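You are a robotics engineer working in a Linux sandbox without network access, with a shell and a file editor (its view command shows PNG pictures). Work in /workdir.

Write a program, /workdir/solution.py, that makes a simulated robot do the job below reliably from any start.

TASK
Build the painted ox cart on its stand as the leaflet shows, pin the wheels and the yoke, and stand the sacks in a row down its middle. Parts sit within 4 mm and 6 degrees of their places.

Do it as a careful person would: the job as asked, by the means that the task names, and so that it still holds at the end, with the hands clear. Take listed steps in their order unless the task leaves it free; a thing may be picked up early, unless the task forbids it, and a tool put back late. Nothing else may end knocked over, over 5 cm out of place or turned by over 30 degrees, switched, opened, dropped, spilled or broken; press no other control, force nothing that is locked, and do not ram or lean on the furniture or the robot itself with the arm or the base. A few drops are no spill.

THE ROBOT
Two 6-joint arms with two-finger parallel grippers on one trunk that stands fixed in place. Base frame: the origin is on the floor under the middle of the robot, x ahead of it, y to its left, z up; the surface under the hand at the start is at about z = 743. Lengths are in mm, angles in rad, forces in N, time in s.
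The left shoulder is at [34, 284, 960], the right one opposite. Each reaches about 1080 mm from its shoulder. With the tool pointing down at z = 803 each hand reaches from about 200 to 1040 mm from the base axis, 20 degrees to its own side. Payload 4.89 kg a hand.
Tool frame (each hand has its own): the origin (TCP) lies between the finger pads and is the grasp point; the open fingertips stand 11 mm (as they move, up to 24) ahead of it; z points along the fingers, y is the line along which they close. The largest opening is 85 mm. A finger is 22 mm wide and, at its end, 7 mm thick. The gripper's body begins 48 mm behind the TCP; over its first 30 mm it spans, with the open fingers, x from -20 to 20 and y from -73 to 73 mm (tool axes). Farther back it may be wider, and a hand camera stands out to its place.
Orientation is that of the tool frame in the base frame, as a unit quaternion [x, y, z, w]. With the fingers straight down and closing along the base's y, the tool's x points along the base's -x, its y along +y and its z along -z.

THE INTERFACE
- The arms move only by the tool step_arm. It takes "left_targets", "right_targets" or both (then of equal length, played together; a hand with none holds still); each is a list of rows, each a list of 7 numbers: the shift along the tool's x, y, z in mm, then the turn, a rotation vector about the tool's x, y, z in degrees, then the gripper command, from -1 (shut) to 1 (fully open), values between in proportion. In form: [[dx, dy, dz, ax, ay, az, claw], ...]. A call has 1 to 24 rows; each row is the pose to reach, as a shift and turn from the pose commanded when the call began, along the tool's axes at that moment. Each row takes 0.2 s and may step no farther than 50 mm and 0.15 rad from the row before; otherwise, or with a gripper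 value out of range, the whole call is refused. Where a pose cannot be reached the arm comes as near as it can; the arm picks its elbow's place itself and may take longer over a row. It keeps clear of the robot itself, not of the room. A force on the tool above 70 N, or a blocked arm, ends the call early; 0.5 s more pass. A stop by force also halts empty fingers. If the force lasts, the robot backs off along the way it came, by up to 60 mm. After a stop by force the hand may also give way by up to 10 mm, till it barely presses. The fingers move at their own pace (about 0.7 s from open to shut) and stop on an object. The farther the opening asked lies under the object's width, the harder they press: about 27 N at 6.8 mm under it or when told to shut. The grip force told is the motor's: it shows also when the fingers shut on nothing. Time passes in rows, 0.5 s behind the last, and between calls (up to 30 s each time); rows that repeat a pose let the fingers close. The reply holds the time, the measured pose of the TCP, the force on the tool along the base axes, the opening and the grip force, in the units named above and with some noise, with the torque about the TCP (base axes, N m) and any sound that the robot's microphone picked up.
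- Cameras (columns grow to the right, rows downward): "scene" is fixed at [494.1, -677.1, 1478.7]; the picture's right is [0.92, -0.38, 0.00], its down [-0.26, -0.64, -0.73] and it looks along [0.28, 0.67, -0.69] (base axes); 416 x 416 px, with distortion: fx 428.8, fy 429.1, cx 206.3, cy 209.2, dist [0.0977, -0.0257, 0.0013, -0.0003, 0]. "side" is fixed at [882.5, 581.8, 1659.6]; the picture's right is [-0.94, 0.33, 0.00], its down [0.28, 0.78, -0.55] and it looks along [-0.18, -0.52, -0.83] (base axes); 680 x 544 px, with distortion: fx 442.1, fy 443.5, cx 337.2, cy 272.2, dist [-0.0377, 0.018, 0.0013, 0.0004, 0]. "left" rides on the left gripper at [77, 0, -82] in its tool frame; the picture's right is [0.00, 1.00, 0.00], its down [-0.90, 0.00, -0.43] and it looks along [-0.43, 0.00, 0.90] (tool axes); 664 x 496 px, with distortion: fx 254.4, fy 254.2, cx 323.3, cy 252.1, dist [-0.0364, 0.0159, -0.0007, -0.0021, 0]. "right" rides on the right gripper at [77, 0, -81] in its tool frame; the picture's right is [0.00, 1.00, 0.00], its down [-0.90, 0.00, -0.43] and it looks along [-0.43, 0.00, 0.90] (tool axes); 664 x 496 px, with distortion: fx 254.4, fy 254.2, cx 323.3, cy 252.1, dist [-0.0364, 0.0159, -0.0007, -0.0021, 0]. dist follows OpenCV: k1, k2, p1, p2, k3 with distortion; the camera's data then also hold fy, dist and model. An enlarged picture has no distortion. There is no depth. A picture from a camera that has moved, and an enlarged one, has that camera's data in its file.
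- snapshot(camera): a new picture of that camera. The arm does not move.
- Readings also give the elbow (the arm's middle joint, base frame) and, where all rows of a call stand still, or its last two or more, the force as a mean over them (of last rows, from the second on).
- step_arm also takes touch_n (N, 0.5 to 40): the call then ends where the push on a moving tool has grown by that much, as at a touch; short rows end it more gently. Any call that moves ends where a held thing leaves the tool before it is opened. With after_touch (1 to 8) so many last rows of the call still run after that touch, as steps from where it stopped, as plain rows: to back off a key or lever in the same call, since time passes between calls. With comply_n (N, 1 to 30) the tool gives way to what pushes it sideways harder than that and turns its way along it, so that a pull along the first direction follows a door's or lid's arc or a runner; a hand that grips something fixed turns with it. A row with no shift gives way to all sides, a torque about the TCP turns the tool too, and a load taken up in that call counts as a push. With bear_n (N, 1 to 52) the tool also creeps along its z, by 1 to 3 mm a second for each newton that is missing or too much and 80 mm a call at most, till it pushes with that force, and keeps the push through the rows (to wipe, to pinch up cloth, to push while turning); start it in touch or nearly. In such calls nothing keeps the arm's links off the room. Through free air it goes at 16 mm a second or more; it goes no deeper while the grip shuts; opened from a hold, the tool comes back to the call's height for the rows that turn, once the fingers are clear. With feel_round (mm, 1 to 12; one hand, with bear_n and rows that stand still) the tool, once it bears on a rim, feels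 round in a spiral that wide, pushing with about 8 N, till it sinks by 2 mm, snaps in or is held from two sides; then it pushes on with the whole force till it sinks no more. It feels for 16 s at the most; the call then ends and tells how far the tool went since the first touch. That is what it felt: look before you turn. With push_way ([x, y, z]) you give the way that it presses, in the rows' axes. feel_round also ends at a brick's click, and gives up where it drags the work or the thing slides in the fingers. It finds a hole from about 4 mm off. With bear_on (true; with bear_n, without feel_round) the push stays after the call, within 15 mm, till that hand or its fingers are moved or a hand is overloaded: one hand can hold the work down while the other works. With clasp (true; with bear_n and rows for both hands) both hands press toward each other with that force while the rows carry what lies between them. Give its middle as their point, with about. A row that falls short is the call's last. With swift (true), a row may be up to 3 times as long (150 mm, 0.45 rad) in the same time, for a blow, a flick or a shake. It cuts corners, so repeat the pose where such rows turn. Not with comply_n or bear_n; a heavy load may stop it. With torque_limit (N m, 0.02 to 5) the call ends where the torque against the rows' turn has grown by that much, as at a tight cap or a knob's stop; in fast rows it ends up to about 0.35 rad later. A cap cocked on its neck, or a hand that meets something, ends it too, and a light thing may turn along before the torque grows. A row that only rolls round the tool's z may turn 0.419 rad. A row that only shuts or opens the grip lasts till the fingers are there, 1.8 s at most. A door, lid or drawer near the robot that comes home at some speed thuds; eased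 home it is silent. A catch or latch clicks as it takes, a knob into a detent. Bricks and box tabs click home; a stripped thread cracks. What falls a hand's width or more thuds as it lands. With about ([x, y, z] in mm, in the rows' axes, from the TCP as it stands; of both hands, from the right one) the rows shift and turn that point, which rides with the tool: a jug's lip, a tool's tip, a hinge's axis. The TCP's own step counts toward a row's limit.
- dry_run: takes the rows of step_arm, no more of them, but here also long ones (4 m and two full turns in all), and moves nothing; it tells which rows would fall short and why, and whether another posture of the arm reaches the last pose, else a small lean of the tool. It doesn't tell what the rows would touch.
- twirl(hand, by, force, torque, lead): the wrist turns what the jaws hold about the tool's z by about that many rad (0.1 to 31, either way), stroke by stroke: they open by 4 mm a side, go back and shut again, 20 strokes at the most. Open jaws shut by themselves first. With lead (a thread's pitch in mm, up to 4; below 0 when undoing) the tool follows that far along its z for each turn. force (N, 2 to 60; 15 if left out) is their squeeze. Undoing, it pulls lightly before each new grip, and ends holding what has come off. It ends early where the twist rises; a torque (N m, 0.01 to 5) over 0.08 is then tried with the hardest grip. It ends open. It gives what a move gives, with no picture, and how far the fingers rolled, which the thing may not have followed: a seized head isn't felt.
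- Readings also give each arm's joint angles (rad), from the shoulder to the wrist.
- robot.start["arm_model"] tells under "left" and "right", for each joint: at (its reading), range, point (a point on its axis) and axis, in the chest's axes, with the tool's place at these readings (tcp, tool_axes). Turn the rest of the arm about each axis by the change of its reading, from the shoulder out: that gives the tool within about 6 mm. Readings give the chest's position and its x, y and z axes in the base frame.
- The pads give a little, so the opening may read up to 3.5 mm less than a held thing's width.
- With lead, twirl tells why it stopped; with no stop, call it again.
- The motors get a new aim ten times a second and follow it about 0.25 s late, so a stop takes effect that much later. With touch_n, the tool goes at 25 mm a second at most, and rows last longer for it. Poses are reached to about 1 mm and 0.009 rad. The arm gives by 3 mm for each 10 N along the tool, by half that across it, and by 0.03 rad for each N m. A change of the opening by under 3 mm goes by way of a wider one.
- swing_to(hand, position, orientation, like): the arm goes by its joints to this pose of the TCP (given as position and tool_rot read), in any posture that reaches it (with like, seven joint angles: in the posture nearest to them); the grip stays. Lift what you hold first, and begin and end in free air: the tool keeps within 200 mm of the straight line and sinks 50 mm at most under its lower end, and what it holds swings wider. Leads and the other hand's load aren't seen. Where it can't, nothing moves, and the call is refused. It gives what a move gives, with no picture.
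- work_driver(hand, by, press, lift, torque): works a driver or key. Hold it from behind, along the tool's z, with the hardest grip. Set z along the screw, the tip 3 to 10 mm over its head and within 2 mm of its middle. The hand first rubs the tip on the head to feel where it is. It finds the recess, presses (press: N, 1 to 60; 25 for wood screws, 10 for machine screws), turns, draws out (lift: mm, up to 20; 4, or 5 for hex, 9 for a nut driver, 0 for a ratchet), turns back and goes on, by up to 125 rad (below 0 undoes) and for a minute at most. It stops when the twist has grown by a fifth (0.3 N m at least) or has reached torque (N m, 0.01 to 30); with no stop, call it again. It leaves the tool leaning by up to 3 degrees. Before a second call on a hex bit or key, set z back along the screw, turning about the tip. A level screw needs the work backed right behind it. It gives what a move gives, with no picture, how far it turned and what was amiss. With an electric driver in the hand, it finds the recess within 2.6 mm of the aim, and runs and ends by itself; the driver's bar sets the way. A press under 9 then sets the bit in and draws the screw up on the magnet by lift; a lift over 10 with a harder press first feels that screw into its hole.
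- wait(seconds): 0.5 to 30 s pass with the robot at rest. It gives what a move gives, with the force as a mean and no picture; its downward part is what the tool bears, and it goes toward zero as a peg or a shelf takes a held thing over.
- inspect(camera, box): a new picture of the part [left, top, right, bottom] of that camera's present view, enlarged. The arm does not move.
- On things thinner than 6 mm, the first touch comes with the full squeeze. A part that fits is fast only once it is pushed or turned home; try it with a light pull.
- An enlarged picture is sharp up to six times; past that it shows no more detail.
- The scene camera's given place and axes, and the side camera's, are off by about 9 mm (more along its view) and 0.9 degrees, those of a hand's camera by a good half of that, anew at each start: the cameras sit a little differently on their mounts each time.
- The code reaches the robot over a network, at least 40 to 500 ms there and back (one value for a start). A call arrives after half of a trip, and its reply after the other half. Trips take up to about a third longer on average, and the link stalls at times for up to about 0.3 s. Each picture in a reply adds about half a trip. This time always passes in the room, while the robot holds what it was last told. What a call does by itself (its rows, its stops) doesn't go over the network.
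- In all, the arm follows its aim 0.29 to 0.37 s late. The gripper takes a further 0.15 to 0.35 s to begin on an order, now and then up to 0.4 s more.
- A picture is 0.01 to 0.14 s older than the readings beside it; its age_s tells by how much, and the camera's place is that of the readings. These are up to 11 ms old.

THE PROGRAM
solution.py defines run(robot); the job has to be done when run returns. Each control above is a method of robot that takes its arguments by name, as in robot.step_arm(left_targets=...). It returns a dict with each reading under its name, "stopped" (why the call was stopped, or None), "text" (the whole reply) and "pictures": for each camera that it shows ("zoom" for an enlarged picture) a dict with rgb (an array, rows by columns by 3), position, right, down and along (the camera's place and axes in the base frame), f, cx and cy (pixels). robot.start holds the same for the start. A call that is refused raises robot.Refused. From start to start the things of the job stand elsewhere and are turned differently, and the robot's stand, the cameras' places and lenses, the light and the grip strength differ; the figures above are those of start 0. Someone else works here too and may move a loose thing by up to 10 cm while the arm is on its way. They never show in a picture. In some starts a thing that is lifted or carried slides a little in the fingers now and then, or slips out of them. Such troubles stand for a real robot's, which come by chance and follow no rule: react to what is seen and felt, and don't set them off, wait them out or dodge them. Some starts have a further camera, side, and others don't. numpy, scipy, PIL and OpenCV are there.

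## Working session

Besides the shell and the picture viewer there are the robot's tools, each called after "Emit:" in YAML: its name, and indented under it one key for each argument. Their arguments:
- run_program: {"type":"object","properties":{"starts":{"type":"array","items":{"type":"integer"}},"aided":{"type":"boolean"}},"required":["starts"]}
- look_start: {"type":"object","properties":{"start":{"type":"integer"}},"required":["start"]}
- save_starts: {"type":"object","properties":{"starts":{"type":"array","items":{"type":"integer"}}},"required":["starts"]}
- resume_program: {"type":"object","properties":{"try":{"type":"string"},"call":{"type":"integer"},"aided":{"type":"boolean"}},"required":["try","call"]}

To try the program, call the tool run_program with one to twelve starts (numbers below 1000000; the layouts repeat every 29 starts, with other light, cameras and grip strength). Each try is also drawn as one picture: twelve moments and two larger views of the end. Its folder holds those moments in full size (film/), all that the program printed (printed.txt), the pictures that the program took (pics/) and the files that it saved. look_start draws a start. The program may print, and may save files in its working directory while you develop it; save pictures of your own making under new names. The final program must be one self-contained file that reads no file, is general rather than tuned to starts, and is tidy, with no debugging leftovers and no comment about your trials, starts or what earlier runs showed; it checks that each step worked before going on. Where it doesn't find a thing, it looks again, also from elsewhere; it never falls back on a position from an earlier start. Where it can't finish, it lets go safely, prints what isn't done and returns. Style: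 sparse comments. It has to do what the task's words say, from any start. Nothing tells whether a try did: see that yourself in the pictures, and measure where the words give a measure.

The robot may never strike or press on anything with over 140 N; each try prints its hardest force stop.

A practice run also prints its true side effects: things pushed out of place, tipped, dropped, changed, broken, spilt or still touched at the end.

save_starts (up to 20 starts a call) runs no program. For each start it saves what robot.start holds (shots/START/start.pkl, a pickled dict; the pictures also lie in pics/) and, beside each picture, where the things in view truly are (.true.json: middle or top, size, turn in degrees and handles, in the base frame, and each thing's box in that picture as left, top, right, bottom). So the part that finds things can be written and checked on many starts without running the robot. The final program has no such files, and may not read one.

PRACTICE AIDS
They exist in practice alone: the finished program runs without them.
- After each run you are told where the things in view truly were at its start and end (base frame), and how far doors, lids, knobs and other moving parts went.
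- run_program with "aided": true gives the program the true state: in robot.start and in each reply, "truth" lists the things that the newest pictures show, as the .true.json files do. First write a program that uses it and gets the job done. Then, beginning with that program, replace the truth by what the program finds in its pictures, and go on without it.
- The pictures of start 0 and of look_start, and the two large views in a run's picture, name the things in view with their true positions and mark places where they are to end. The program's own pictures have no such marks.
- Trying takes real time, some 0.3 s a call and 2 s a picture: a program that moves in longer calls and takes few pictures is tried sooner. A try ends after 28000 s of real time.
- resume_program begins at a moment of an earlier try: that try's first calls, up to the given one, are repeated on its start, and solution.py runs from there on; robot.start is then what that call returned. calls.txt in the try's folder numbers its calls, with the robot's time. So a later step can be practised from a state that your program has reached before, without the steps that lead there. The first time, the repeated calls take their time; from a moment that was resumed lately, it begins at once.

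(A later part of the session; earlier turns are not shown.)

```bash
cd /workdir && cat src/e_arm.py src/f_seek.py
```

```text
# ---------------------------------------------------------------- the arms

UPPER_ARM, FOREARM, WRIST_OFFSET, WRIST, TOOL = 425.0, 392.0, 134.0, 100.0, 242.0
JOINT_LOW = np.array([-2.9, -1.5, 0.3, -1.1, 0.3, -2.98])
JOINT_HIGH = np.array([2.9, 1.9, 2.75, 4.7, 2.84, 2.98])
FLANGE = pose(R=np.array([[-1, 0, 0], [0, 0, -1], [0, -1, 0.0]]))
MIRROR = np.diag([1.0, -1, 1, 1])
OPEN, HEADROOM = 85.0, TABLE + 95
NO_LOAD = np.zeros((0, 4))


def chain(a, b, radius, gap):
    """Balls (x, y, z, radius) along a line."""
    n = int(np.linalg.norm(np.subtract(b, a)) / gap) + 2
    return np.c_[np.linspace(a, b, n), np.full(n, radius)]


def carry(T, balls):
    return np.c_[apply(T, balls[:, :3]), balls[:, 3]]


def linkage(width):
    """Lines (y0, z0, y1, z1, radius, half breadth) of one finger, the pad first."""
    h, tip = width / 2, finger_reach(width)
    swing = np.arctan2(tip + 33, h - 5.7) - 0.99
    crank = (30.6 + 31.7 * np.cos(swing), -83.5 + 31.7 * np.sin(swing))
    return [(h + 3.7, tip - 3.7, h + 3.7, tip - 35, 3.7, 11), (h + 8.5, tip - 11, h + 8.5, tip - 42, 5, 8),
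            (h + 8, tip - 44.5, h + 25.5, tip - 51, 7.5, 16), (13.2, -77.5, h + 7.5, tip - 44.5, 6.5, 19.5),
            (h + 25.5, tip - 51, *crank, 7.5, 15), (*crank, 30.6, -83.5, 8, 15)]


@functools.lru_cache(None)
def hand_balls(width):
    """The hand with its camera, as balls in the tool frame."""
    balls = [chain((0, 0, -112), (0, 0, -250), 44, 25), chain((0, -18, -84), (0, 18, -84), 25, 18),
             chain(CAMERA_BODY - (0, 9, 0), CAMERA_BODY + (0, 9, 0), 27, 20), chain((75, 0, -103), (35, 0, -124), 9, 12),
             chain((-41, 0, -96), (-41, 0, -108), 25, 20)]
    balls += [chain((x, side * (width / 2 + 1.2), finger_reach(width) - 1), (x, side * (width / 2 + 6.5), finger_reach(width) - 1), 1.2, 9)
              for x in (-10, 10) for side in (1, -1)]
    for y0, z0, y1, z1, r, half in linkage(width):
        for side, x in itertools.product((1, -1), (r - half, 0, half - r)):
            balls.append(chain((x, side * y0, z0), (x, side * y1, z1), r, 1.7 * r))
    return np.concatenate(balls)


@functools.lru_cache(None)
def hand_mesh(width):
    """The hand as it blocks a camera's view."""
    mesh = Mesh().box(-23, 23, -42, 42, -140, -66, PLAIN, plain=True)
    mesh.prism(circle(41, 10), -300, -95, PLAIN, plain=True).box(-58, -30, -17, 17, -120, -83, PLAIN, plain=True)
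    mesh.box(-19, 19, -15, 15, -32, -8, PLAIN, NOMINAL_MOUNT, plain=True)
    across = turn('y', 90) @ turn('z', 90)
    for y0, z0, y1, z1, r, half in linkage(width):
        for side in (1, -1):
            a, b = np.array([side * y0, z0]), np.array([side * y1, z1])
            d = unit(b - a) * (r + 0.8)
            e = np.array([-d[1], d[0]])
            mesh.prism(np.array([a - d - e, b + d - e, b + d + e, a - d + e]), -half - 0.8, half + 0.8,
                       PLAIN, across, plain=True)
    return mesh


def gap_between(a, b):
    return (distance.cdist(a[:, :3], b[:, :3]) - a[:, 3:] - b[:, 3]).min()


def lowest(balls):
    return (balls[:, 2] - balls[:, 3]).min()


class Room:
    """Blocks, and the other arm's balls, to keep clear of."""

    def __init__(self, blocks, balls=None):
        self.poses, self.half, self.round = (np.array(k) for k in zip(*blocks))
        extent = (np.abs(self.poses[:, :3, :3]) @ self.half[..., None])[..., 0]
        self.low, self.high = self.poses[:, :3, 3] - extent, self.poses[:, :3, 3] + extent
        self.balls = balls

    def gaps(self, balls):
        """The gap to each block and, last, to the other arm, in mm and told up to 40."""
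        gaps = np.full(len(self.poses) + 1, 40.0)
        reach = balls[:, 3:] + 40
        near = ((balls[:, :3] - reach < self.high[:, None]) & (balls[:, :3] + reach > self.low[:, None])).all(2)
        i, j = np.flatnonzero(near.any(1)), near.any(0)
        if len(i):
            gaps[i] = (signed_distance(self.poses[i], self.half[i], self.round[i], balls[j, :3]) - balls[j, 3]).min(1)
        if self.balls is not None:
            gaps[-1] = gap_between(balls, self.balls) - 12
        return np.minimum(gaps, 40)

    def clearance(self, balls):
        return self.gaps(balls).min()


class Camera:
    def __init__(self):
        self.error, self.offset = np.eye(4), np.eye(4)
        self.white = np.ones(3, np.float32)


class Mishap(Exception):
    """A step went wrong and has to be begun again."""


class Arm:
    """One arm: its kinematics, its readings and its moves."""

    def __init__(self, robot, name):
        self.robot, self.name = robot, name
        self.flip = np.eye(4) if name == 'left' else MIRROR
        self.side = self.flip[1, 1]
        start = robot.start
        self.base = np.add(start['arm_model'][name]['point'][0], start['chest position']) * [1, self.side, 1]
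        self.camera = Camera()
        self.read(start)
        self.opening = self.width
        self.bias, self.bumped = SAME, False
        self.held = self.grasp = self.hold = None
        self.troubles = 0

    def read(self, reply):
        get = lambda key: reply[f'{self.name}_{key}']
        self.sensed = pose(get('position'), Rotation.from_quat(get('tool_rot')).as_matrix())
        self.width = float(get('width'))
        self.force = np.array(reply.get(f'{self.name}_mean force', get('force')), float)
        self.torque = np.array(get('wrist_torque'), float)
        self.stopped = reply['stopped']

    @property
    def at(self):
        return self.camera.offset @ self.sensed

    def play(self, spread=(0.6, 0.6, 0.6, 0.25, 0.25, 0.25)):
        """An unknown for fit: the hand may be off its readings by about spread."""
        frame = pose(self.sensed[:3, 3])
        return lambda x: setattr(self.camera, 'offset', self.bias @ frame @ twist(x) @ inv(frame)), spread

    def joints(self, T, slack=0.0):
        """Joint angles for this tool pose with the elbow up, or None."""
        T = self.flip @ T @ self.flip
        w = T[:3, 3] - TOOL * T[:3, 2] - self.base
        if np.hypot(w[0], w[1]) < 2 * WRIST_OFFSET:
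            return None
        q1 = -np.arctan2(w[1], w[0]) - np.arcsin(WRIST_OFFSET / np.hypot(w[0], w[1]))
        A = turn('z', np.degrees(q1))[:3, :3]
        w, R = A @ w, A @ T[:3, :3]
        q5, phi = np.arccos(np.clip(-R[1, 2], -1, 1)), np.arctan2(-R[0, 2], -R[2, 2])
        M = (turn('y', np.degrees(phi)) @ turn('x', np.degrees(q5)) @ FLANGE)[:3, :3].T @ R
        a, b = w[0] - WRIST * np.cos(phi), w[2] + WRIST * np.sin(phi)
        c = (a * a + b * b - UPPER_ARM ** 2 - FOREARM ** 2) / (2 * UPPER_ARM * FOREARM)
        if abs(c) > 1:
            return None
        q3 = np.arccos(c)
        q2 = np.arctan2(a, b) - np.arctan2(FOREARM * np.sin(q3), UPPER_ARM + FOREARM * c)
        q = np.array([q1, q2, q3, q2 + q3 - phi, q5, -np.arctan2(M[1, 0], M[0, 0])])
        return q if np.all((q > JOINT_LOW - slack) & (q < JOINT_HIGH + slack)) else None

    def frames(self, q):
        """Shoulder, elbow, first wrist joint and tool, of the arm taken as a left one."""
        q = np.degrees(q)
        shoulder = pose(self.base) @ turn('z', -q[0]) @ turn('y', q[1])
        elbow = shoulder @ shift(z=UPPER_ARM) @ turn('y', q[2])
        wrist = elbow @ shift(z=FOREARM) @ turn('y', -q[3])
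        tool = wrist @ shift(WRIST, -WRIST_OFFSET) @ turn('x', q[4]) @ shift(y=-TOOL) @ FLANGE @ turn('z', -q[5])
        return shoulder, elbow, wrist, tool

    def tool(self, q):
        return self.flip @ self.frames(q)[3] @ self.flip

    LINKS = (chain((0, -138, 0), (0, -138, UPPER_ARM), 66, 70),
             chain((0, -7, 0), (0, -7, FOREARM), 54, 45),
             np.concatenate([chain((0, 8, 0), (0, -WRIST_OFFSET, 0), 52, 35),
                             chain((-15, -WRIST_OFFSET, 0), (WRIST, -WRIST_OFFSET, 0), 52, 35)]))

    def balls(self, q, width=None, load=None):
        *links, tool = self.frames(q)
        if load is None:
            load = carry(self.held.local, self.held.kind.balls) if self.held else NO_LOAD
        hand = [hand_balls(round(max(self.width, self.opening) if width is None else width)), load]
        return np.concatenate([carry(self.flip @ T, b) for T, b in zip(links, self.LINKS)]
                              + [carry(self.flip @ tool @ self.flip, np.concatenate(hand))])

    LINK_MESHES = (Mesh().prism(circle(64, 8), -60, UPPER_ARM + 60, PLAIN, plain=True),
                   Mesh().prism(circle(50, 8), -50, FOREARM + 45, PLAIN, plain=True),
                   Mesh().box(-48, WRIST, -46, 46, -46, 46, PLAIN, plain=True))

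    def solids(self):
        offsets = (-138, -7, -WRIST_OFFSET)
        return [(hand_mesh(round(self.width)), self.at)] + [
            (mesh, self.flip @ T @ shift(y=y) @ self.flip) for mesh, T, y in zip(self.LINK_MESHES, self.frames(self.q), offsets)]

    @property
    def q(self):
        return self.joints(self.at, slack=1.0)

    def run(self, poses, **options):
        """Runs through tool poses, each a row; true if it ended at a touch."""
        claw = float(np.clip(2 * self.opening / OPEN - 1, -1, 1))
        origin = self.at
        for i in range(0, len(poses), 24):
            rows = [[*map(float, untwist(inv(origin) @ T)), claw] for T in poses[i:i + 24]]
            self.read(self.robot.step_arm(**{self.name + '_targets': rows}, **options))
            if self.stopped:
                if 'as much as was asked' not in self.stopped:
                    self.bumped = 'left the tool' not in self.stopped
                    raise Mishap(f'{self.name} arm: {self.stopped}')
                break
            origin = poses[i:i + 24][-1]
        return bool(self.stopped)

    def line(self, goal, step=8.0, **options):
        """A straight, exact move; with touch_n it ends at a touch."""
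        if 'bear_n' not in options:
            options.setdefault('comply_n', 30)
        start = self.at
        v = untwist(inv(start) @ goal)
        n = int(max(np.linalg.norm(v[:3]) / step, np.linalg.norm(v[3:]) / min(step, 5))) + 1
        return self.run([start @ twist(v * (i + 1) / n) for i in range(n)], **options)

    def settle(self, goal, point, within=0.3, tries=3):
        """Shifts the tool till a point that rides with it is where goal has it."""
        for _ in range(tries):
            miss = apply(goal, point) - apply(self.at, point)
            if np.linalg.norm(miss) < within:
                break
            self.line(moved(self.at, miss))

    def grip(self, opening):
        self.opening = opening
        self.run([self.at] * 2)

    def take_up(self, part, grasp, grip):
        """Enters the part as held by a hand that was to be at grip; the fingers have set it square between them."""
        slid = untwist(inv(self.at) @ grip) * (1, 0, 1, 0, 1, 0)
        part.local, part.parent = twist(slid) @ inv(grasp.settled), self
        self.held, self.grasp, self.hold, self.troubles = part, grasp, part.local, 0

    def present_grasp(self):
        grasp = copy.copy(self.grasp)
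        grasp.settled = inv(self.held.local)
        return grasp

    def between(self, qa, qb, step, bend):
        """Joint angles from qa to qb, so close that the tool steps no more than step mm and bend degrees."""
        n = 1
        while True:
            qs = np.linspace(qa, qb, n + 1)
            tools = [self.tool(q) for q in qs]
            worst = max(max(np.divide(apart(a, b), (step, bend))) for a, b in zip(tools, tools[1:]))
            if worst <= 1:
                return list(qs[1:])
            n = int(n * worst) + 1

    def raised(self, T, lift):
        """The pose lifted, and drawn toward the shoulder as far as its reach needs."""
        inward = unit((self.base * [1, self.side, 1] - T[:3, 3]) * [1, 1, 0])
        options = [moved(T, lift * (UP + k * inward)) for k in (0, 0.25, 0.5, 1)]
        return next((T for T in options if self.joints(T) is not None), options[-1])

    def route(self, room, goal, margin=14.0):
        """Joint angles of a clear way to goal, or None."""
        qa, qb = self.q, self.joints(goal)
        if qa is None or qb is None:
            return None
        ends = [(self.tool(q), room.gaps(self.balls(q)), lowest(self.balls(q))) for q in (qa, qb)]
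        if ends[1][1].min() < -1 or ends[1][1][-1] < 5:
            return None

        def clear(a, b):
            for q in self.between(a, b, 16, 5):
                p, balls = self.tool(q)[:3, 3], self.balls(q)
                need = np.min([gaps - 1.5 + 0.1 * np.linalg.norm(p - E[:3, 3]) for E, gaps, _ in ends], 0)
                floor = min([HEADROOM] + [z - 10 + 0.5 * np.linalg.norm((p - E[:3, 3])[:2]) for E, _, z in ends])
                if lowest(balls) < floor or np.any(room.gaps(balls) < np.minimum(need, margin)):
                    return False
            return True

        def ways():
            yield []
            lifts = sorted(itertools.product((0, 40, 90, 150, 230), repeat=2), key=sum)[1:]
            for la, lb in lifts:
                yield [self.joints(self.raised(T, lift), 0.05) for (T, *_), lift in zip(ends, (la, lb)) if lift]
            chance = np.random.default_rng(0)
            for _ in range(150):
                a, b = (self.joints(moved(T, chance.uniform((-1, -1, 0), (1, 1, 1.5)) * chance.uniform(20, 130)), 0.05)
                        for T, *_ in ends)
                middle = (qa + qb) / 2 + chance.normal((-0.1, -0.3, 0, 0, 0, 0), 0.25)
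                yield [a, np.clip(middle, JOINT_LOW, JOINT_HIGH), b]

        for vias in ways():
            if all(q is not None for q in vias):
                stops = [qa, *vias, qb]
                if all(clear(a, b) for a, b in zip(stops, stops[1:])):
                    return stops
        return None

    def follow(self, stops):
        self.camera.offset = self.bias
        step = 24 if self.held else 36
        qs = [q for a, b in zip(stops, stops[1:]) for q in self.between(a, b, step, 6.5)]
        if len(qs) > 1:
            qs = [(stops[0] + qs[0]) / 2] + qs
        before = ([stops[0]] + qs)[-2]
        qs[-1:] = [before + (qs[-1] - before) * k for k in (0.6, 0.85, 0.95, 1.0)]
        return self.run([self.tool(q) for q in qs])


# ---------------------------------------------------------------- finding things

class Thing:
    """A thing at a pose relative to its parent: the room (None), another thing or an arm."""

    def __init__(self, kind, local=SAME, parent=None):
        self.kind, self.local, self.parent = kind, local, parent

    @property
    def at(self):
        return self.local if self.parent is None else self.parent.at @ self.local

    @property
    def centre(self):
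        return apply(self.at, self.kind.centre)

    def hand_to(self, parent):
        self.local, self.parent = (self.at if parent is None else inv(parent.at) @ self.at), parent

    def blocks(self):
        at = self.at
        return [(at @ T, half, round_) for T, half, round_ in self.kind.blocks]

    def play(self, spread, pivot=None):
        """An unknown for fit: the thing may shift and turn along its parent's axes by about spread."""
        start = self.local
        frame = pose(apply(start, self.kind.centre if pivot is None else pivot))
        return lambda x: setattr(self, 'local', frame @ twist(x) @ inv(frame) @ start), spread


def slack(owner, name, spread):
    """An unknown for fit: the pose owner.name may be off by about spread."""
    start = getattr(owner, name)
    return lambda x: setattr(owner, name, start @ twist(x)), spread


def fit(views, things, unknowns, others, reaches, spacing=7.0):
    """Sets the unknowns so that the things' edges meet those in the pictures.

    reaches are the search widths in mm, round by round. Gives for each thing the share of its
    edges that the pictures bear out.
    """
    spread = np.concatenate([np.asarray(s, float) for _, s in unknowns])
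    x = np.zeros(len(spread))

    def across(k=None, nudge=0.0):
        for i in range(len(unknowns)) if k is None else [k // 6]:
            unknowns[i][0]((x + nudge * (np.arange(len(x)) == k))[6 * i:6 * i + 6])
        cameras = {view: inv(view.pose) for view in views}
        poses = {thing: thing.at for thing in things}
        return np.concatenate([(view.pixels(apply(cameras[view] @ poses[thing], P)) * n).sum(1)
                               for view, thing, P, n in found])

    for setter, _ in unknowns:
        setter(np.zeros(6))
    for reach_mm in reaches:
        found, goal, clear, width, owner = [], [], [], [], []
        solids = {thing: (thing.kind.mesh, thing.at) for thing in [*things, *others]}
        for view, (k, thing) in itertools.product(views, enumerate(things)):
            rest = [solid for other, solid in solids.items() if other is not thing]
            P, uv, normal, colours = outline(view, *solids[thing], rest, spacing)
            if len(P):
                scale = view.f / np.median(apply(inv(view.pose) @ thing.at, P)[:, 2])
                reach = float(np.clip(reach_mm * scale, 1.3, 60))
                offset, response = find_edges(view, uv, normal, colours, reach)
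                found.append((view, thing, P, normal))
                goal.append((uv * normal).sum(1) + offset)
                clear.append(response)
                width.append(np.full(len(P), reach))
                owner.append(np.full(len(P), k))
        if not found:
            return [0.0] * len(things)
        goal, clear, width, owner = map(np.concatenate, (goal, clear, width, owner))
        now = across()
        J = np.zeros((len(now), len(x)))
        for k in range(len(x)):
            J[:, k] = (across(k, 0.01) - now) / 0.01
            unknowns[k // 6][0](x[k - k % 6:k - k % 6 + 6])
        for narrow in (1e3, 1.0, 0.7, 0.5, 0.4, 0.4):
            miss = goal - now - (0 if narrow > 1 else J @ dx)
            weight = clear / (1 + (miss / (min(narrow, 1.5) * width)) ** 2) ** 2 / np.maximum(width, 2.0) ** 2
            dx = np.linalg.solve(J.T @ (weight[:, None] * J) + np.diag(spread ** -2),
                                 J.T @ (weight * (goal - now)) - x / spread ** 2)
        x += dx
        across()
    met = (np.abs(goal - now - J @ dx) < 0.7 * width) * np.minimum(clear / 0.25, 1)
    return [met[owner == k].sum() / ((owner == k).sum() + 3) for k in range(len(things))]


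def render(view, solids):
    """Depth and index of the nearest solid, at every second pixel."""
    shape = tuple((view.size[::-1] + 1) // 2)
    nearness, index = np.zeros(shape, np.float32), np.full(shape, -1)
    for k, (mesh, T) in enumerate(solids):
        T = inv(view.pose) @ T
        tris, normals = apply(T, mesh.tris), mesh.normals @ T[:3, :3].T
        height = (tris[:, 0] * normals).sum(1)
        corners = view.pixels(tris) / 2
        low = np.maximum(np.floor(corners.min(1)), 0).astype(int)
        high = np.minimum(np.ceil(corners.max(1)) + 1, shape[::-1]).astype(int)
        for i in np.flatnonzero((height < -0.1) & (tris[..., 2].min(1) > 5) & (high > low).all(1)):
            (u0, v0), (u1, v1) = low[i], high[i]
            mask = np.zeros((v1 - v0, u1 - u0), np.uint8)
            cv2.fillConvexPoly(mask, ((corners[i] - low[i]) * 8).astype(np.int32), 1, shift=3)
            a, b, c = normals[i] / height[i]
            plane = (a * (2 * np.arange(u0, u1) - view.centre[0]) / view.f + c
                     + b * (2 * np.arange(v0, v1)[:, None] - view.centre[1]) / view.f)
            plane = np.clip(plane, 1 / tris[i, :, 2].max(), 1 / tris[i, :, 2].min())
            closer = (mask > 0) & (plane > nearness[v0:v1, u0:u1])
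            nearness[v0:v1, u0:u1][closer] = plane[closer]
            index[v0:v1, u0:u1][closer] = k
    return 1 / np.maximum(nearness, 1e-5), index


MOTLEY = (PAINTED, PAPER, RED, BLUE)
ALIKE = {YELLOW: (BRASS,), BRASS: (YELLOW, JUTE), JUTE: (TAN, YELLOW, BRASS), RED: (ORANGE,),
         PAINTED: (ORANGE, YELLOW, GREEN, BRASS), PAPER: (TAN, JUTE)}


class Evidence:
    """Where several pictures agree on a colour that the known things don't account for."""

    def __init__(self, views, known):
        self.views, self.known, self.ranges = views, known, {}
        self.renders = [render(v, [(t.kind.mesh, t.at) for t in known] + v.blockers) for v in views]

    def open_range(self, colour):
        """For each picture, how far each pixel tells about this colour."""
        if colour not in self.ranges:
            alike = [k for k, t in enumerate(self.known) if t.kind.colour in ALIKE.get(colour, ()) + (colour, *MOTLEY)]
            self.ranges[colour] = [depth * ~ndimage.binary_dilation(np.isin(index, alike)) for depth, index in self.renders]
        return self.ranges[colour]

    def level(self, colour, P):
        total, count = np.zeros(P.shape[:-1], np.float32), np.zeros(P.shape[:-1], np.float32)
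        for view, far in zip(self.views, self.open_range(colour)):
            local = apply(inv(view.pose), P)
            uv = view.pixels(local)
            u, v = np.moveaxis(np.clip(uv + 0.5, 0, view.size - 1).astype(int), -1, 0)
            told = view.inside(uv) & (local[..., 2] > 20) & (far[v // 2, u // 2] > local[..., 2] - 4)
            total += told * np.log(0.15 + 0.85 * view.tint(colour)[v, u])
            count += told
        mean = (np.exp(total / np.maximum(count, 1)) - 0.15) / 0.85
        return mean * np.minimum(count / min(len(self.views), 2.5), 1)

    def seeds(self, kind, low, high, count):
        """The likeliest places of the kind's centre within a box."""
        gap = max(kind.size / 3, 4.0)
        P = np.stack(np.meshgrid(*(np.arange(a, b + gap, gap) for a, b in zip(low, high)), indexing='ij'), -1)
        level = ndimage.gaussian_filter(self.level(kind.colour, P), 0.6 * kind.size / gap, mode='constant')
        peaks = (level == ndimage.maximum_filter(level, int(4 * kind.size / gap) | 1)) & (level > 0.01)
        return P[peaks][np.argsort(-level[peaks])[:count]]

    def score(self, members, poses):
        """How well the (kind, pose) members, put at each of the poses, match."""
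        total = 0
        for kind, T in members:
            P = apply(T, np.r_[kind.body, kind.around]) @ poses[:, :3, :3].swapaxes(1, 2) + poses[:, None, :3, 3]
            level = self.level(kind.colour, P)
            total += level[:, :len(kind.body)].mean(1) - 0.5 * level[:, len(kind.body):].mean(1)
        return total / len(members)

    def climb(self, members, T, resting):
        """The best score and pose near T; what rests only slides and turns on its support."""
        kind, local = members[0]
        pivot = apply(local, kind.centre)
        spread = 0.3 * np.abs(local[:3, :3]) @ np.abs(kind.body - kind.centre).max(0) + 2
        chance = np.random.default_rng(0)
        for scale in (1.0, 1.0, 0.7, 0.5, 0.35, 0.25, 0.15):
            x = chance.normal(size=(60, 6)) * scale
            x[0] = 0
            step = (x[:, :3] * spread) @ T[:3, :3].T * [1, 1, not resting]
            spin = x[:, 3:] * ((0, 0, 7) if resting else 14)
            poses = np.tile(SAME, (len(x), 1, 1))
            poses[:, :3, :3] = Rotation.from_rotvec(spin, degrees=True).as_matrix() @ T[:3, :3]
            poses[:, :3, 3] = apply(T, pivot) + step - poses[:, :3, :3] @ pivot
            scores = self.score(members, poses)
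            T = poses[scores.argmax()]
        return scores.max(), T

    def resting(self, members, rest, seed, level, count=2):
        """Poses (score, pose) of members that rest on a level with the first one's centre near seed."""
        kind, T = members[0]
        upright = len(members) == 1 and kind.round and abs(rest[2, 2]) > 0.999
        poses = np.array([yaw @ rest for yaw in turns(1 if upright else 24)])
        poses[:, :2, 3] = seed[:2] - (poses[:, :3, :3] @ apply(T, kind.body.mean(0)))[:, :2]
        poses[:, 2, 3] += level
        scores = self.score(members, poses)
        peaks = np.flatnonzero((scores >= np.roll(scores, 1)) & (scores >= np.roll(scores, -1)))
        return [self.climb(members, poses[i], True) for i in peaks[np.argsort(-scores[peaks])[:count]]]

    def lump(self, kind, seed):
        """The middle of the kind's colour round the seed."""
        grid = fill([block(*[-1.1 * kind.radius, 1.1 * kind.radius] * 3)], kind.radius / 10)
        grid = grid[np.linalg.norm(grid, axis=1) < 1.1 * kind.radius]
        for _ in range(4):
            weight = self.level(kind.colour, seed + grid) ** 3 + 1e-9
            seed = seed + weight @ grid / weight.sum()
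        return seed

    def tumbled(self, kind, seed, count=5):
        """Poses (score, pose) of a part that is turned any way with its middle near seed."""
        poses = np.tile(SAME, (1000, 1, 1))
        poses[:, :3, :3] = Rotation.random(len(poses), random_state=0).as_matrix()
        poses[:, :3, 3] = seed - poses[:, :3, :3] @ kind.body.mean(0)
        best = []
        for T in poses[np.argsort(-self.score([(kind, SAME)], poses))]:
            if all(kind.apart(T, other)[1] > 35 for other in best):
                best.append(T)
                if len(best) == count:
                    break
        return [self.climb([(kind, SAME)], T, False) for T in best]
```

```bash
cd /workdir && cat src/g_cell.py
```

```text
# ---------------------------------------------------------------- looking round

TABLE_BLOCK = block(480, 1300, -1500, 1500, TABLE - 60, TABLE)
WORK_LOW, WORK_HIGH = np.array([490, -660, TABLE]), np.array([1060, 660, TABLE + 60])
COARSE, FINE = (24, 16, 10, 6, 4), (4, 2, 1, 0.5, 0.3)
SHOVED, SLIDING = (15, 15, 0.01, 0.01, 0.01, 5), (2, 2, 0.01, 0.01, 0.01, 0.5)


def tool_down(p, yaw=0.0, pitch=0.0):
    return pose(p) @ turn('z', yaw) @ turn('y', 180 - pitch)


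def looking(eye, target, roll):
    """The tool's pose when its camera has the target in view, clear of the fingers."""
    z = unit(target - eye)
    down = unit(UP - z * z[2])
    return pose(eye, np.c_[np.cross(down, z), down, z]) @ turn('z', roll) @ turn('x', -12) @ inv(NOMINAL_MOUNT)


def by_cost(option):
    return option[0]


def by_gain(option):
    return -option[0]


def strain(q):
    """A cost for postures near full stretch or near a joint's end."""
    return 4 * max(0.75 - q[2], 0) + 3 * np.maximum(0.3 - np.minimum(q - JOINT_LOW, JOINT_HIGH - q), 0).sum()


class Cell:
    """The arms, the things on the table, and the means to see and get round them."""

    def __init__(self, robot):
        self.robot = robot
        self.arms = [Arm(robot, name) for name in HANDS]
        self.things, self.stand, self.seats = [], None, []
        self.chance, self.variety, self.missed = np.random.default_rng(0), 0.0, collections.Counter()
        self.unseen = [block(480, 1300, -900, 900, TABLE, TABLE + 160), block(960, 1300, -500, 500, TABLE, TABLE + 320)]

    def other(self, arm):
        return self.arms[arm is self.arms[0]]

    def room(self, arm=None, without=()):
        """What is in the way; with an arm given, the other arm too."""
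        fixed = [t for t in self.things if t not in without and t.parent not in self.arms]
        other = arm and self.other(arm)
        return Room([TABLE_BLOCK, *self.unseen, *(b for t in fixed for b in t.blocks())], other and other.balls(other.q))

    def way_to(self, arm, goal):
        """A clear way for the arm; the other one is sent off if that helps and it holds nothing."""
        stops, other = arm.route(self.room(arm), goal), self.other(arm)
        if stops is None and not other.held and self.park(other):
            stops = arm.route(self.room(arm), goal)
        return stops

    def go(self, arm, goal):
        stops = self.way_to(arm, goal)
        if stops is None:
            raise Mishap(f'no clear way for the {arm.name} arm')
        arm.follow(stops)
        if apart(arm.at, goal)[0] > 10:
            raise Mishap(f'the {arm.name} arm fell short')

    def park(self, arm):
        home = tool_down((520, 500 * arm.side, 1060), 0, 10)
        stops = apart(arm.at, home)[0] > 20 and arm.route(self.room(arm), home)
        if stops:
            arm.follow(stops)
        return bool(stops)

    def make_way(self, arm, poses):
        """Sends the other arm off if it is near where this one is to work."""
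        other = self.other(arm)
        qs = [q for q in map(arm.joints, poses) if q is not None]
        if any(gap_between(arm.balls(q), other.balls(other.q)) < 35 for q in qs):
            if not (self.park(other) or self.park(arm) and self.park(other)):
                raise Mishap(f'the {other.name} arm is in the way')

    def look(self, arm, P=None, margin=12.0):
        """A picture from the arm's camera, enlarged to the points P."""
        if P is None:
            picture = self.robot.snapshot(camera=arm.name)['pictures'][arm.name]
        else:
            lens = self.robot.start['pictures'][arm.name]
            size = np.array(lens['rgb'].shape[1::-1])
            local = apply(inv(arm.at @ NOMINAL_MOUNT @ arm.camera.error), P)
            depth = np.maximum(local[:, 2:], 30)
            uv = lens['f'] * local[:, :2] / depth + (lens['cx'], lens['cy'])
            pad = lens['f'] * margin / depth
            low, high = np.clip((uv - pad).min(0), 0, size), np.clip((uv + pad).max(0), 0, size)
            extent = size * np.clip(((high - low) / size).max(), 1 / 6, 1)
            corner = np.clip((low + high - extent) / 2, 0, size - extent)
            box = [int(k) for k in (*corner, *(corner + extent))]
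            picture = self.robot.inspect(camera=arm.name, box=box)['pictures']['zoom']
        view = View(picture, arm.camera)
        view.blockers = [solid for each in self.arms for solid in each.solids()]
        return view

    def viewpoints(self, arm, P, without=(), across=(), beside=None, ranges=(230, 310)):
        """Tool poses (cost, pose) that show the points P well and from another side than the eyes across."""
        centre, q_now, other = P.mean(0), arm.q, self.other(arm)
        options = []
        for azimuth, height, far in itertools.product(range(0, 360, 20), (20, 35, 50, 65, 80), ranges):
            ray = (turn('z', azimuth) @ turn('y', -height))[:3, 0]
            cost = far / 150 + sum(4 * (ray @ unit(eye - centre)) ** 2 for eye in across) + (not across) * (80 - height) / 30
            cost += self.variety * self.chance.random()
            for roll in (0, 90, 180, 270):
                T = looking(centre + far * ray, centre, roll)
                q = arm.joints(T)
                if q is not None:
                    options.append((cost + strain(q) + 0.15 * np.abs(q - q_now).sum(), tuple(centre + far * ray), T))
        room = self.room(arm if other.held else None)
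        solids = [(t.kind.mesh, t.at) for t in self.things if t not in without]
        if beside is not None:
            room.balls = np.concatenate([other.balls(other.joints(T, 1.0)) for T in beside])
            solids += other.solids()
        hidden = functools.lru_cache(None)(lambda eye: 1 - in_sight(np.array(eye), P, solids).mean())
        best = []
        for cost, eye, T in sorted(options, key=by_cost):
            if len(best) >= 4 and cost > best[3][0]:
                break
            balls = arm.balls(arm.joints(T))
            if lowest(balls) > HEADROOM and room.clearance(balls) > 22:
                best = sorted(best + [(cost + 9 * hidden(eye), T)], key=by_cost)
        return best[:4]

    def view_from(self, arms, P, **wishes):
        """Takes one of the arms to where it sees the points P; gives that arm, or None."""
        options = [(cost, arm, T) for arm in arms for cost, T in self.viewpoints(arm, P, **wishes)]
        for _, arm, T in sorted(options, key=by_cost):
            stops = self.way_to(arm, T)
            if stops:
                arm.follow(stops)
                return arm
        return None

    def views_of(self, P, count=2, margin=12.0, without=(), ranges=(230, 310), earlier=()):
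        """So many more pictures of the points P, from different sides."""
        views = list(earlier)
        for _ in range(count):
            free = [arm for arm in self.arms if not arm.held]
            arm = self.view_from(free, P, without=without, across=[v.pose[:3, 3] for v in views], ranges=ranges)
            if arm:
                if not in_sight((arm.at @ NOMINAL_MOUNT)[:3, 3], P, self.other(arm).solids()).all():
                    self.park(self.other(arm))
                views.append(self.look(arm, P, margin))
        return views

    def sweep(self, again=0):
        """Pictures of the whole table; each further sweep takes them from other places."""
        views = []
        dx, dy = ((0, 0), (-60, -70), (40, 80))[again % 3]
        for arm in self.arms:
            self.park(self.other(arm))
            for x, y, yaw, pitch in ((640, 130, 0, 10), (790, 130, -150, -5), (800, 330, -90, 0), (620, 450, 0, 10)):
                T = tool_down((x + dx, (y + dy) * arm.side, 1050), yaw * arm.side, pitch)
                stops = arm.route(self.room(arm), T)
                if stops:
                    arm.follow(stops)
                    views.append(self.look(arm))
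        return views

    def fit(self, views, things, unknowns, reaches=FINE):
        return fit(views, things, unknowns, [t for t in self.things if t not in things], reaches)

    def riders(self, thing):
        return [t for t in self.things if t.parent is thing]

    def balance(self, views):
        """Takes each camera's colour cast from the grey of the table."""
        grid = fill([block(560, 950, -500, 500, TABLE, TABLE)], 12)
        for arm in self.arms:
            rgb = np.concatenate([sample(v.rgb, v.project(grid)[None])[0][v.sees(grid)] for v in views if v.camera is arm.camera])
            rgb = rgb[rgb.mean(1) > 40]
            rgb /= rgb.mean(1, keepdims=True)
            white = np.ones(3)
            for within in (0.25, 0.12, 0.06, 0.04):
                white = np.median(rgb[np.abs(rgb - white).max(1) < within], 0)
            arm.camera.white = white.astype(np.float32)

    def find_large(self, views, members, low, high):
        """The last of the members, with the others on it, if the first lies in the box; else None."""
        evidence = Evidence(views, self.things)
        kind = members[-1][0]
        options = [option for seed in evidence.seeds(members[0][0], low, high, 3)
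                   for option in evidence.resting(members, kind.rests[0], seed, TABLE, 6)]
        tried = []
        for _, T in sorted(options, key=by_gain)[:5]:
            thing = Thing(kind, T)
            group = [thing] + [Thing(k, local, thing) for k, local in members[:-1]]
            tried.append((np.mean(self.fit(views, group, [thing.play(SHOVED)], COARSE)), group))
        support, group = max(tried, key=by_cost, default=(0, None))
        return group if support > 0.42 else None

    def find_leaflet(self, views):
        poses = np.array([shift(x, y, TABLE) @ turn('z', yaw) for x in range(860, 1160, 12)
                          for y in range(-360, 361, 15) for yaw in range(-15, 16, 5)])
        leaflet = Thing(LEAFLET, poses[Evidence(views, self.things).score([(LEAFLET, SAME)], poses).argmax()])
        support, = self.fit(views, [leaflet], [leaflet.play(SHOVED)], COARSE)
        return [leaflet] if support > 0.42 else None

    def find_furniture(self, views):
        """Finds the stand, the racks and the leaflet, and from them how the cameras sit on the hands."""
        self.things = []
        level = lambda y0, y1, z0, z1: ((WORK_LOW[0], y0, TABLE + z0), (WORK_HIGH[0], y1, TABLE + z1))
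        for find in (lambda: self.find_large(views, [(STAND, SAME)], *level(-400, 400, 90, 130)),
                     lambda: self.find_large(views, rack_load(1) + [(RACK, SAME)], *level(0, 660, 35, 75)),
                     lambda: self.find_large(views, rack_load(-1) + [(RACK, SAME)], *level(-660, 0, 35, 75)),
                     lambda: self.find_leaflet(views)):
            group = find()
            if group is None:
                return False
            self.things += group
        self.stand = self.things[0]
        for arm in self.arms:
            arm.camera.error = arm.camera.offset = arm.bias = SAME
        unknowns = [t.play((6, 6, 0.2, 0.02, 0.02, 2) if t.parent is None else (0.6, 0.6, 0.2, 0.3, 0.3, 0.5)) for t in self.things]
        unknowns += [slack(arm.camera, 'error', (4, 4, 8, 0.6, 0.6, 0.6)) for arm in self.arms]
        unknowns.append(slack(self.arms[1].camera, 'offset', (1, 1, 1, 0.02, 0.02, 0.02)))
        support = self.fit(views, self.things, unknowns, (10, 6, 4, 2, 1.5))
        self.arms[1].bias = self.arms[1].camera.offset
        return min(s for s, t in zip(support, self.things) if t.kind in (STAND, RACK)) > 0.6

    def levels(self, p):
        """Heights of the flat tops at or beside a point."""
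        tops = {TABLE}
        for thing in self.things:
            for T, half, _ in thing.blocks() if thing.kind in (STAND, RACK) else ():
                if half[:2].min() > 30 and np.all(np.abs(apply(inv(T), p)[:2]) < half[:2] + 8):
                    tops.add(T[2, 3] + half[2])
        return tops

    def judge(self, kind, T, flat, views, evidence):
        """Fits a part from the pose T on; gives how good the match is, and the part."""
        part = Thing(kind, T)
        support, = self.fit(views, [part], [part.play((4, 4, 0.6, 0.8, 0.8, 8) if flat else (4, 4, 4, 8, 8, 8))], (6, 4, 2, 1, 0.7))
        match = evidence.score([(kind, SAME)], part.at[None])[0]
        solid = [TABLE_BLOCK, *(b for t in self.things for b in t.blocks())]
        gap = depth_in(solid, apply(part.at, kind.mesh.edges[:, 0])).min()
        amiss = max(gap - 2.5, 0) + max(-gap - 2, 0) * (not any(home.kind.apart(home.at, part.at)[0] < 8 for home in self.homes(kind)))
        return (support + 0.5 * match + 0.06 * flat - min(0.03 * amiss, 0.2)) * min(match / 0.15, 1), part

    def homes(self, kind):
        """The slots and seats that are made for this kind."""
        racks = [t for t in self.things if t.kind is RACK]
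        slots = [Thing(k, T, rack) for rack, side in zip(racks, (1, -1)) for k, T in rack_load(side) + PIN_HOLES]
        return [home for home in slots + self.seats if home.kind is kind]

    def search(self, kind, views, low, high, count=1, least=0.55, guess=None):
        """Up to count parts of a kind, not yet known, with their centres in the box; the likeliest first."""
        evidence = Evidence(views, self.things)
        found, middles = [], []
        for seed in evidence.seeds(kind, low, high, count + 3):
            seed = evidence.lump(kind, seed)
            if any(np.linalg.norm(seed - other) < kind.size / 2 for other in middles):
                continue
            middles.append(seed)
            options = [(score + 0.08, T, True) for level in self.levels(seed) for rest in [*kind.rests, SAME]
                       if abs(level + apply(rest, kind.centre)[2] - seed[2]) < 8 + 1.5 * kind.size
                       for score, T in evidence.resting([(kind, SAME)], rest, seed, level)]
            options += [(score, T, False) for score, T in evidence.tumbled(kind, seed)]
            options.sort(key=by_gain)
            starts = [(T, flat) for score, T, flat in options[:8] if score > max(0.12, 0.7 * options[0][0])]
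            starts += [(t.at, False) for t in [guess, *self.homes(kind)] if t and np.linalg.norm(t.centre - seed) < kind.radius]
            near = sorted(views, key=lambda v: -v.f * v.sees(seed[None])[0] / np.linalg.norm(v.pose[:3, 3] - seed))[:4]
            tried = [self.judge(kind, T, flat, near, evidence) for T, flat in starts]
            quality, part = min(tried, key=by_gain, default=(0, None))
            if quality > 0.3:
                tried += [self.judge(kind, part.at @ twin, False, near, evidence) for twin in kind.twins]
                quality, part = min(tried, key=by_gain)
            note('seed', kind.name, seed, sorted([t[0] for t in tried])[::-1][:4])  #dev
            if quality > least:
                part.local = kind.squared(part.local)
                found.append((quality, part))
        parts = []
        for _, part in sorted(found, key=by_gain):
            if all(depth_in(p.blocks(), apply(part.at, kind.body)).min() > -1 for p in parts):
                parts.append(part)
        return parts[:count]

    def survey(self):
        views = []
        for again in range(3):
            views += self.sweep(again)
            self.balance(views)
            if self.stand is None or self.unseen:
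                if not self.find_furniture(views):
                    continue
                self.unseen = []
            for kind, count in ((YOKE, 1), (SACK, 3), (PIN, 3)):
                missing = count - sum(t.kind is kind for t in self.things)
                if missing:
                    self.things += self.search(kind, views, WORK_LOW, WORK_HIGH, missing)
            if sum(t.kind in (YOKE, SACK, PIN) for t in self.things) == 7:
                return
```

```bash
cd /workdir && cat src/h_plan.py
```

```text
# ---------------------------------------------------------------- choosing grasps

BACK, HOVER, RISE = 65.0, 3.5, 30.0
GAPS = (6.0, 3.5, 2.0)
SET_DOWN, HAND_OVER, AIMLESS = 5.0, 10.0, 45.0
Stance = collections.namedtuple('Stance', 'cost spin gap drop')
Plan = collections.namedtuple('Plan', 'cost arm grasp take direct')
Meeting = collections.namedtuple('Meeting', 'cost place grasp stance')
Step = collections.namedtuple('Step', 'cost seat meeting')
NO_STANCE = Stance(np.inf, SAME, 0, 0)
NO_PLAN = Plan(np.inf, None, None, NO_STANCE, False)
NO_MEETING = Meeting(np.inf, None, None, NO_STANCE)
NO_STEP = Step(np.inf, None, None)


def way_out(seat):
    """The way in which a part leaves its seat, and how far it goes till it is free."""
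    if seat.parent is None:
        return UP, 0.0
    if seat.parent.kind is STAND:
        return seat.at[:3, 2], seat.kind.travel
    return UP, max(0.0, -apply(seat.local, seat.kind.mesh.tris)[..., 2].min())


def approach(T):
    return [T @ shift(z=-d) for d in (0, 12, 30, BACK)]


def passage(arm, room, poses, width, limit):
    """The cost of tight gaps and awkward postures at these tool poses; endless if over the limit."""
    cost = 0.0
    for T in poses:
        q = arm.joints(T)
        gap = 0 if q is None else room.clearance(arm.balls(q, width, NO_LOAD))
        cost += np.inf if gap < 0.2 else 1 / (gap + 0.5) + strain(q) / 8
        if cost >= limit:
            return np.inf
    return cost


def best_stance(arm, room, hold, width, seat, drops=(0,)):
    """How best to have the tool at hold, in the frame of a part that is at seat, and to get there and away."""
    out, travel = way_out(seat)
    hover = out * (travel + HOVER)
    options = []
    for spin, drop in itertools.product(seat.kind.same, drops):
        T = moved(seat.at, out * drop) @ spin @ hold
        q = arm.joints(T) if T[2, 2] < 0.2 and abs(T[2, 1]) < 0.93 else None
        if q is not None:
            options.append((strain(q) + 4 * abs(T[2, 1]) + drop / 3 + 0.1 * abs(q[5]), spin, drop, T))
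    best, fitting = NO_STANCE, 0
    for cost, spin, drop, T in sorted(options, key=by_cost):
        if cost >= best.cost or fitting >= 4:
            break
        way = [moved(T, k * (hover - out * drop)) for k in (0, 0.5, 1)]
        cost += passage(arm, room, way + [arm.raised(way[-1], RISE)], width, best.cost - cost)
        fitting += np.isfinite(best.cost) and np.isfinite(cost)
        for gap in GAPS:
            total = cost + (GAPS[0] - gap) / 3
            if total < best.cost:
                total += passage(arm, room, approach(T), width + 2 * gap, best.cost - total)
                best = min(best, Stance(total, spin, gap, drop), key=by_cost)
    return best


def hands_gap(giving, giving_span, taking, taking_span):
    """The least gap between two hands while one comes to a part and the other leaves it."""
    a, b = (hand_balls(round(span + 2 * GAPS[0])) for span in (giving_span, taking_span))
    gap = np.inf
    for A, B in [(giving, T) for T in approach(taking)] + [(T, taking) for T in approach(giving)[1:]]:
        gap = min(gap, gap_between(carry(A, a), carry(B, b)))
        if gap < 0:
            break
    return gap


class Planner:
    """Plans the moves of one part while nothing else moves."""

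    def __init__(self, cell, part):
        self.cell, self.part, self.kind = cell, part, part.kind
        self.room = cell.room(without=[part])
        self.take, self.put, self.move, self.meeting = map(functools.lru_cache(None), (self.take, self.put, self.move, self.meeting))

    def take(self, arm, grasp, lie):
        stance = best_stance(arm, self.room, grasp.T, grasp.span, lie)
        return stance._replace(cost=stance.cost + 4 * self.cell.missed[arm, grasp])

    def put(self, arm, grasp, seat):
        if seat.parent and not grasp.mounts:
            return NO_STANCE
        return best_stance(arm, self.room, grasp.settled, grasp.span, seat, self.kind.drops if seat.parent else (0,))

    def move(self, lie, seat):
        """The best way to take the part from where it lies to a seat in one grasp."""
        best = NO_PLAN
        for grasp, arm in itertools.product(self.kind.grasps, self.cell.arms):
            if grasp.cost < best.cost and grasp.mounts:
                take = self.take(arm, grasp, lie)
                if grasp.cost + take.cost < best.cost:
                    best = min(best, Plan(grasp.cost + take.cost + self.put(arm, grasp, seat).cost, arm, grasp, take, True), key=by_cost)
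        return best

    def places(self):
        """Points on the table with room for the part, the roomiest first."""
        things = [t for t in self.cell.things if t is not self.part]
        edge = max(t.at[0, 3] for t in things if t.kind is LEAFLET)
        P = fill([block(edge - 420, edge - 160, -560, 560, TABLE, TABLE)], 20)
        free = depth_in([b for t in things for b in t.blocks()], P + 14 * UP) - self.kind.radius
        rank = np.where(free > 6, np.minimum(free, 70) - 0.08 * np.abs(P[:, 1]), -np.inf)
        places = []
        while len(places) < 8 and np.isfinite(rank.max()):
            places.append(P[rank.argmax()])
            rank[np.linalg.norm(P - places[-1], axis=1) < 90] = -np.inf
        return places

    def spots(self):
        """The ways to lay the part on those places."""
        spots = []
        for p, rest, yaw in itertools.product(self.places, self.kind.rests, turns(8)):
            spots.append(Thing(self.kind, moved(yaw @ rest, p - apply(yaw @ rest, self.kind.mesh.middle) * (1, 1, 0))))
        return spots

    def set_down(self, arm, grasp, seat, limit):
        """The best spot for the held part, from which it can go on to the seat."""
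        best = Step(limit, None, None)
        if limit > SET_DOWN + 4:
            spots = sorted(((SET_DOWN + self.put(arm, grasp, spot).cost + self.cell.variety * self.cell.chance.random(), spot)
                            for spot in self.spots), key=by_cost)
            for cost, spot in spots[:24]:
                if cost + 3 < best.cost:
                    best = min(best, Step(cost + min(self.move(spot, seat).cost, AIMLESS), spot, None), key=by_cost)
        return best

    def meeting_place(self, giver, giving, taking, spans):
        """The best (cost, pose) of the part in the air for the two tool poses in its frame."""
        a, b = giving[:3, 2], taking[:3, 2]
        y = unit(b - a) * giver.side
        z = unit(np.cross(np.cross(y, -a - b + 0.01 * giving[:3, 0]), y))
        frame = inv(pose((giving + taking)[:3, 3] / 2, np.c_[np.cross(y, z), y, z]))
        arms, options = (giver, self.cell.other(giver)), []
        for pitch, yaw, roll in itertools.product((0, -40, -80, 40, 90, -130, 180), (0, 35, -35), (0, 25, -25)):
            for k, (p, height) in enumerate(itertools.product(self.places[:3], (170, 260))):
                place = pose(p + height * UP) @ turn('z', yaw) @ turn('x', roll) @ turn('y', pitch) @ frame
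                qs = [arm.joints(place @ T) for arm, T in zip(arms, (giving, taking))]
                if all(q is not None for q in qs):
                    options.append((sum(map(strain, qs)) + 0.15 * k + (abs(pitch) + abs(yaw) + abs(roll)) / 100, place, qs))
        for cost, place, qs in sorted(options, key=by_cost)[:25]:
            balls = [arm.balls(q, span, NO_LOAD) for arm, q, span in zip(arms, qs, spans)]
            links = sum(map(len, Arm.LINKS))
            if min(gap_between(balls[0][:links], balls[1]), gap_between(balls[1][:links], balls[0])) > 40:
                tight = sum(passage(arm, self.room, approach(place @ T), span, 1) for arm, T, span in zip(arms, (giving, taking), spans))
                if np.isfinite(tight) and min(map(self.room.clearance, balls)) > 20:
                    return cost + tight, place
        return np.inf, None

    def meeting(self, giver, given, grasp):
        """How the other hand can take the part over with this grasp."""
        options = []
        for spin in self.kind.same[::3 if self.kind.round else 1]:
            taking = spin @ grasp.T
            if angle(given.settled[:3, 2], taking[:3, 2]) > 55:
                gap = hands_gap(given.settled, given.span, taking, grasp.span)
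                if gap > 4:
                    options.append((12 / min(gap, 20), spin, taking))
        for tight, spin, taking in sorted(options, key=by_cost)[:2]:
            cost, place = self.meeting_place(giver, given.settled, taking, (given.span, grasp.span))
            if place is not None:
                return Meeting(tight + cost, place, grasp, Stance(0, spin, GAPS[0], 0))
        return NO_MEETING

    def onward(self, arm, grasp, seat, limit=np.inf, passes=2, mount=True):
        """The best next step with the held part: into the seat, onto the table or into the other hand."""
        best = Step(limit, None, None)
        if mount:
            best = min(best, Step(grasp.cost + 2 * self.put(arm, grasp, seat).cost, seat, None), key=by_cost)
        best = min(best, self.set_down(arm, grasp, seat, best.cost), key=by_cost)
        taker = self.cell.other(arm)
        for left, other in itertools.product(range(passes), self.kind.grasps):
            cost = HAND_OVER + other.cost
            if other.mounts and cost + left * HAND_OVER + 3 < best.cost:
                cost += 2 * self.put(taker, other, seat).cost + other.cost if left == 0 else 0
                meeting = self.meeting(arm, grasp, other) if cost < best.cost else NO_MEETING
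                cost += meeting.cost
                if left and cost < best.cost:
                    cost += self.onward(taker, other, seat, best.cost - cost, left).cost
                best = min(best, Step(cost, None, meeting), key=by_cost)
        return best if best.cost < limit else NO_STEP

    def detour(self, seat, limit):
        """The best first grasp for a way to the seat on which the part is grasped anew."""
        takes = sorted(((grasp.cost + self.take(arm, grasp, self.part).cost + self.cell.variety * self.cell.chance.random(), arm, grasp)
                        for grasp, arm in itertools.product(self.kind.grasps, self.cell.arms)), key=by_cost)
        best = NO_PLAN._replace(cost=limit)
        for passes, (cost, arm, grasp) in itertools.product((0, 1, 2), takes[:14]):
            if cost + passes * (HAND_OVER + 5) < best.cost:
                step = self.onward(arm, grasp, seat, best.cost - cost, passes, mount=False)
                best = min(best, Plan(cost + step.cost, arm, grasp, self.take(arm, grasp, self.part), False), key=by_cost)
        return best

    def touches(self):
        """Poses (cost, arm, pose) in which the shut fingertips rest on top of the part."""
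        blocks, tips = self.part.blocks(), hand_balls(0)
        P = self.cell.chance.permutation(fill(blocks, 8, 5))[:14]
        for _ in range(60):
            P = P + 1.5 * UP * (depth_in(blocks, P) < 0)[:, None]
        options = []
        for p, (tilt, azimuths), roll in itertools.product(P, ((0, 1), (30, 8), (55, 8)), turns(4)):
            for yaw, arm in itertools.product(turns(azimuths), self.cell.arms):
                T = pose(p) @ yaw @ turn('y', 180 - tilt) @ roll @ shift(z=-finger_reach(0))
                T = moved(T, (p[2] - lowest(carry(T, tips))) * UP)
                cost = passage(arm, self.room, [T] + approach(moved(T, 8 * UP))[2:], 0, 1.0)
                if np.isfinite(cost) and Room(blocks).clearance(carry(moved(T, 8 * UP), tips)) > 2:
                    options.append((cost + tilt / 60 + np.linalg.norm(p - self.part.centre) / 40, arm, T))
        return sorted(options, key=by_cost)

    def dragging(self):
        """The arm, its pose and the way to draw the part into the open, or None."""
        skin = carry(self.part.at, np.insert(fill(self.kind.blocks, 9, 2.5), 3, 0, axis=1))
        tight, ways = min(self.room.clearance(skin), 1) - 0.5, []
        for yaw, far in itertools.product(turns(12), (25, 50, 85)):
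            way = far * yaw[:3, 0]
            end = self.part.centre + way
            if end[0] > WORK_LOW[0] + 50 and all(self.room.clearance(carry(pose(k * way), skin)) > tight for k in (0.2, 0.4, 0.7, 1)):
                free = self.room.clearance(chain(end + 70 * UP, end + 170 * UP, 50, 20))
                ways.append((0.1 * far + 0.3 * max(np.hypot(*end[:2]) - 820, 0) - free + 3 * self.cell.variety * self.cell.chance.random(), way))
        for (_, way), (_, arm, T) in itertools.product(sorted(ways, key=by_cost)[:12], self.touches()[:60]):
            poses = [moved(T, k * way) for k in (0.3, 0.6, 1)] + approach(moved(T, way + 8 * UP))[2:]
            if np.isfinite(passage(arm, self.room, poses, 0, 1.5)):
                return arm, T, way
        return None


def share_out(planners, seats):
    """The planner of that part for the first seat which leaves the easiest parts for the other seats."""
    cost = lambda order: sum(min(planner.move(planner.part, seat).cost, 40 - k) for k, (planner, seat) in enumerate(zip(order, seats)))
    return min(itertools.permutations(planners, min(len(planners), len(seats))), key=cost)[0]
```

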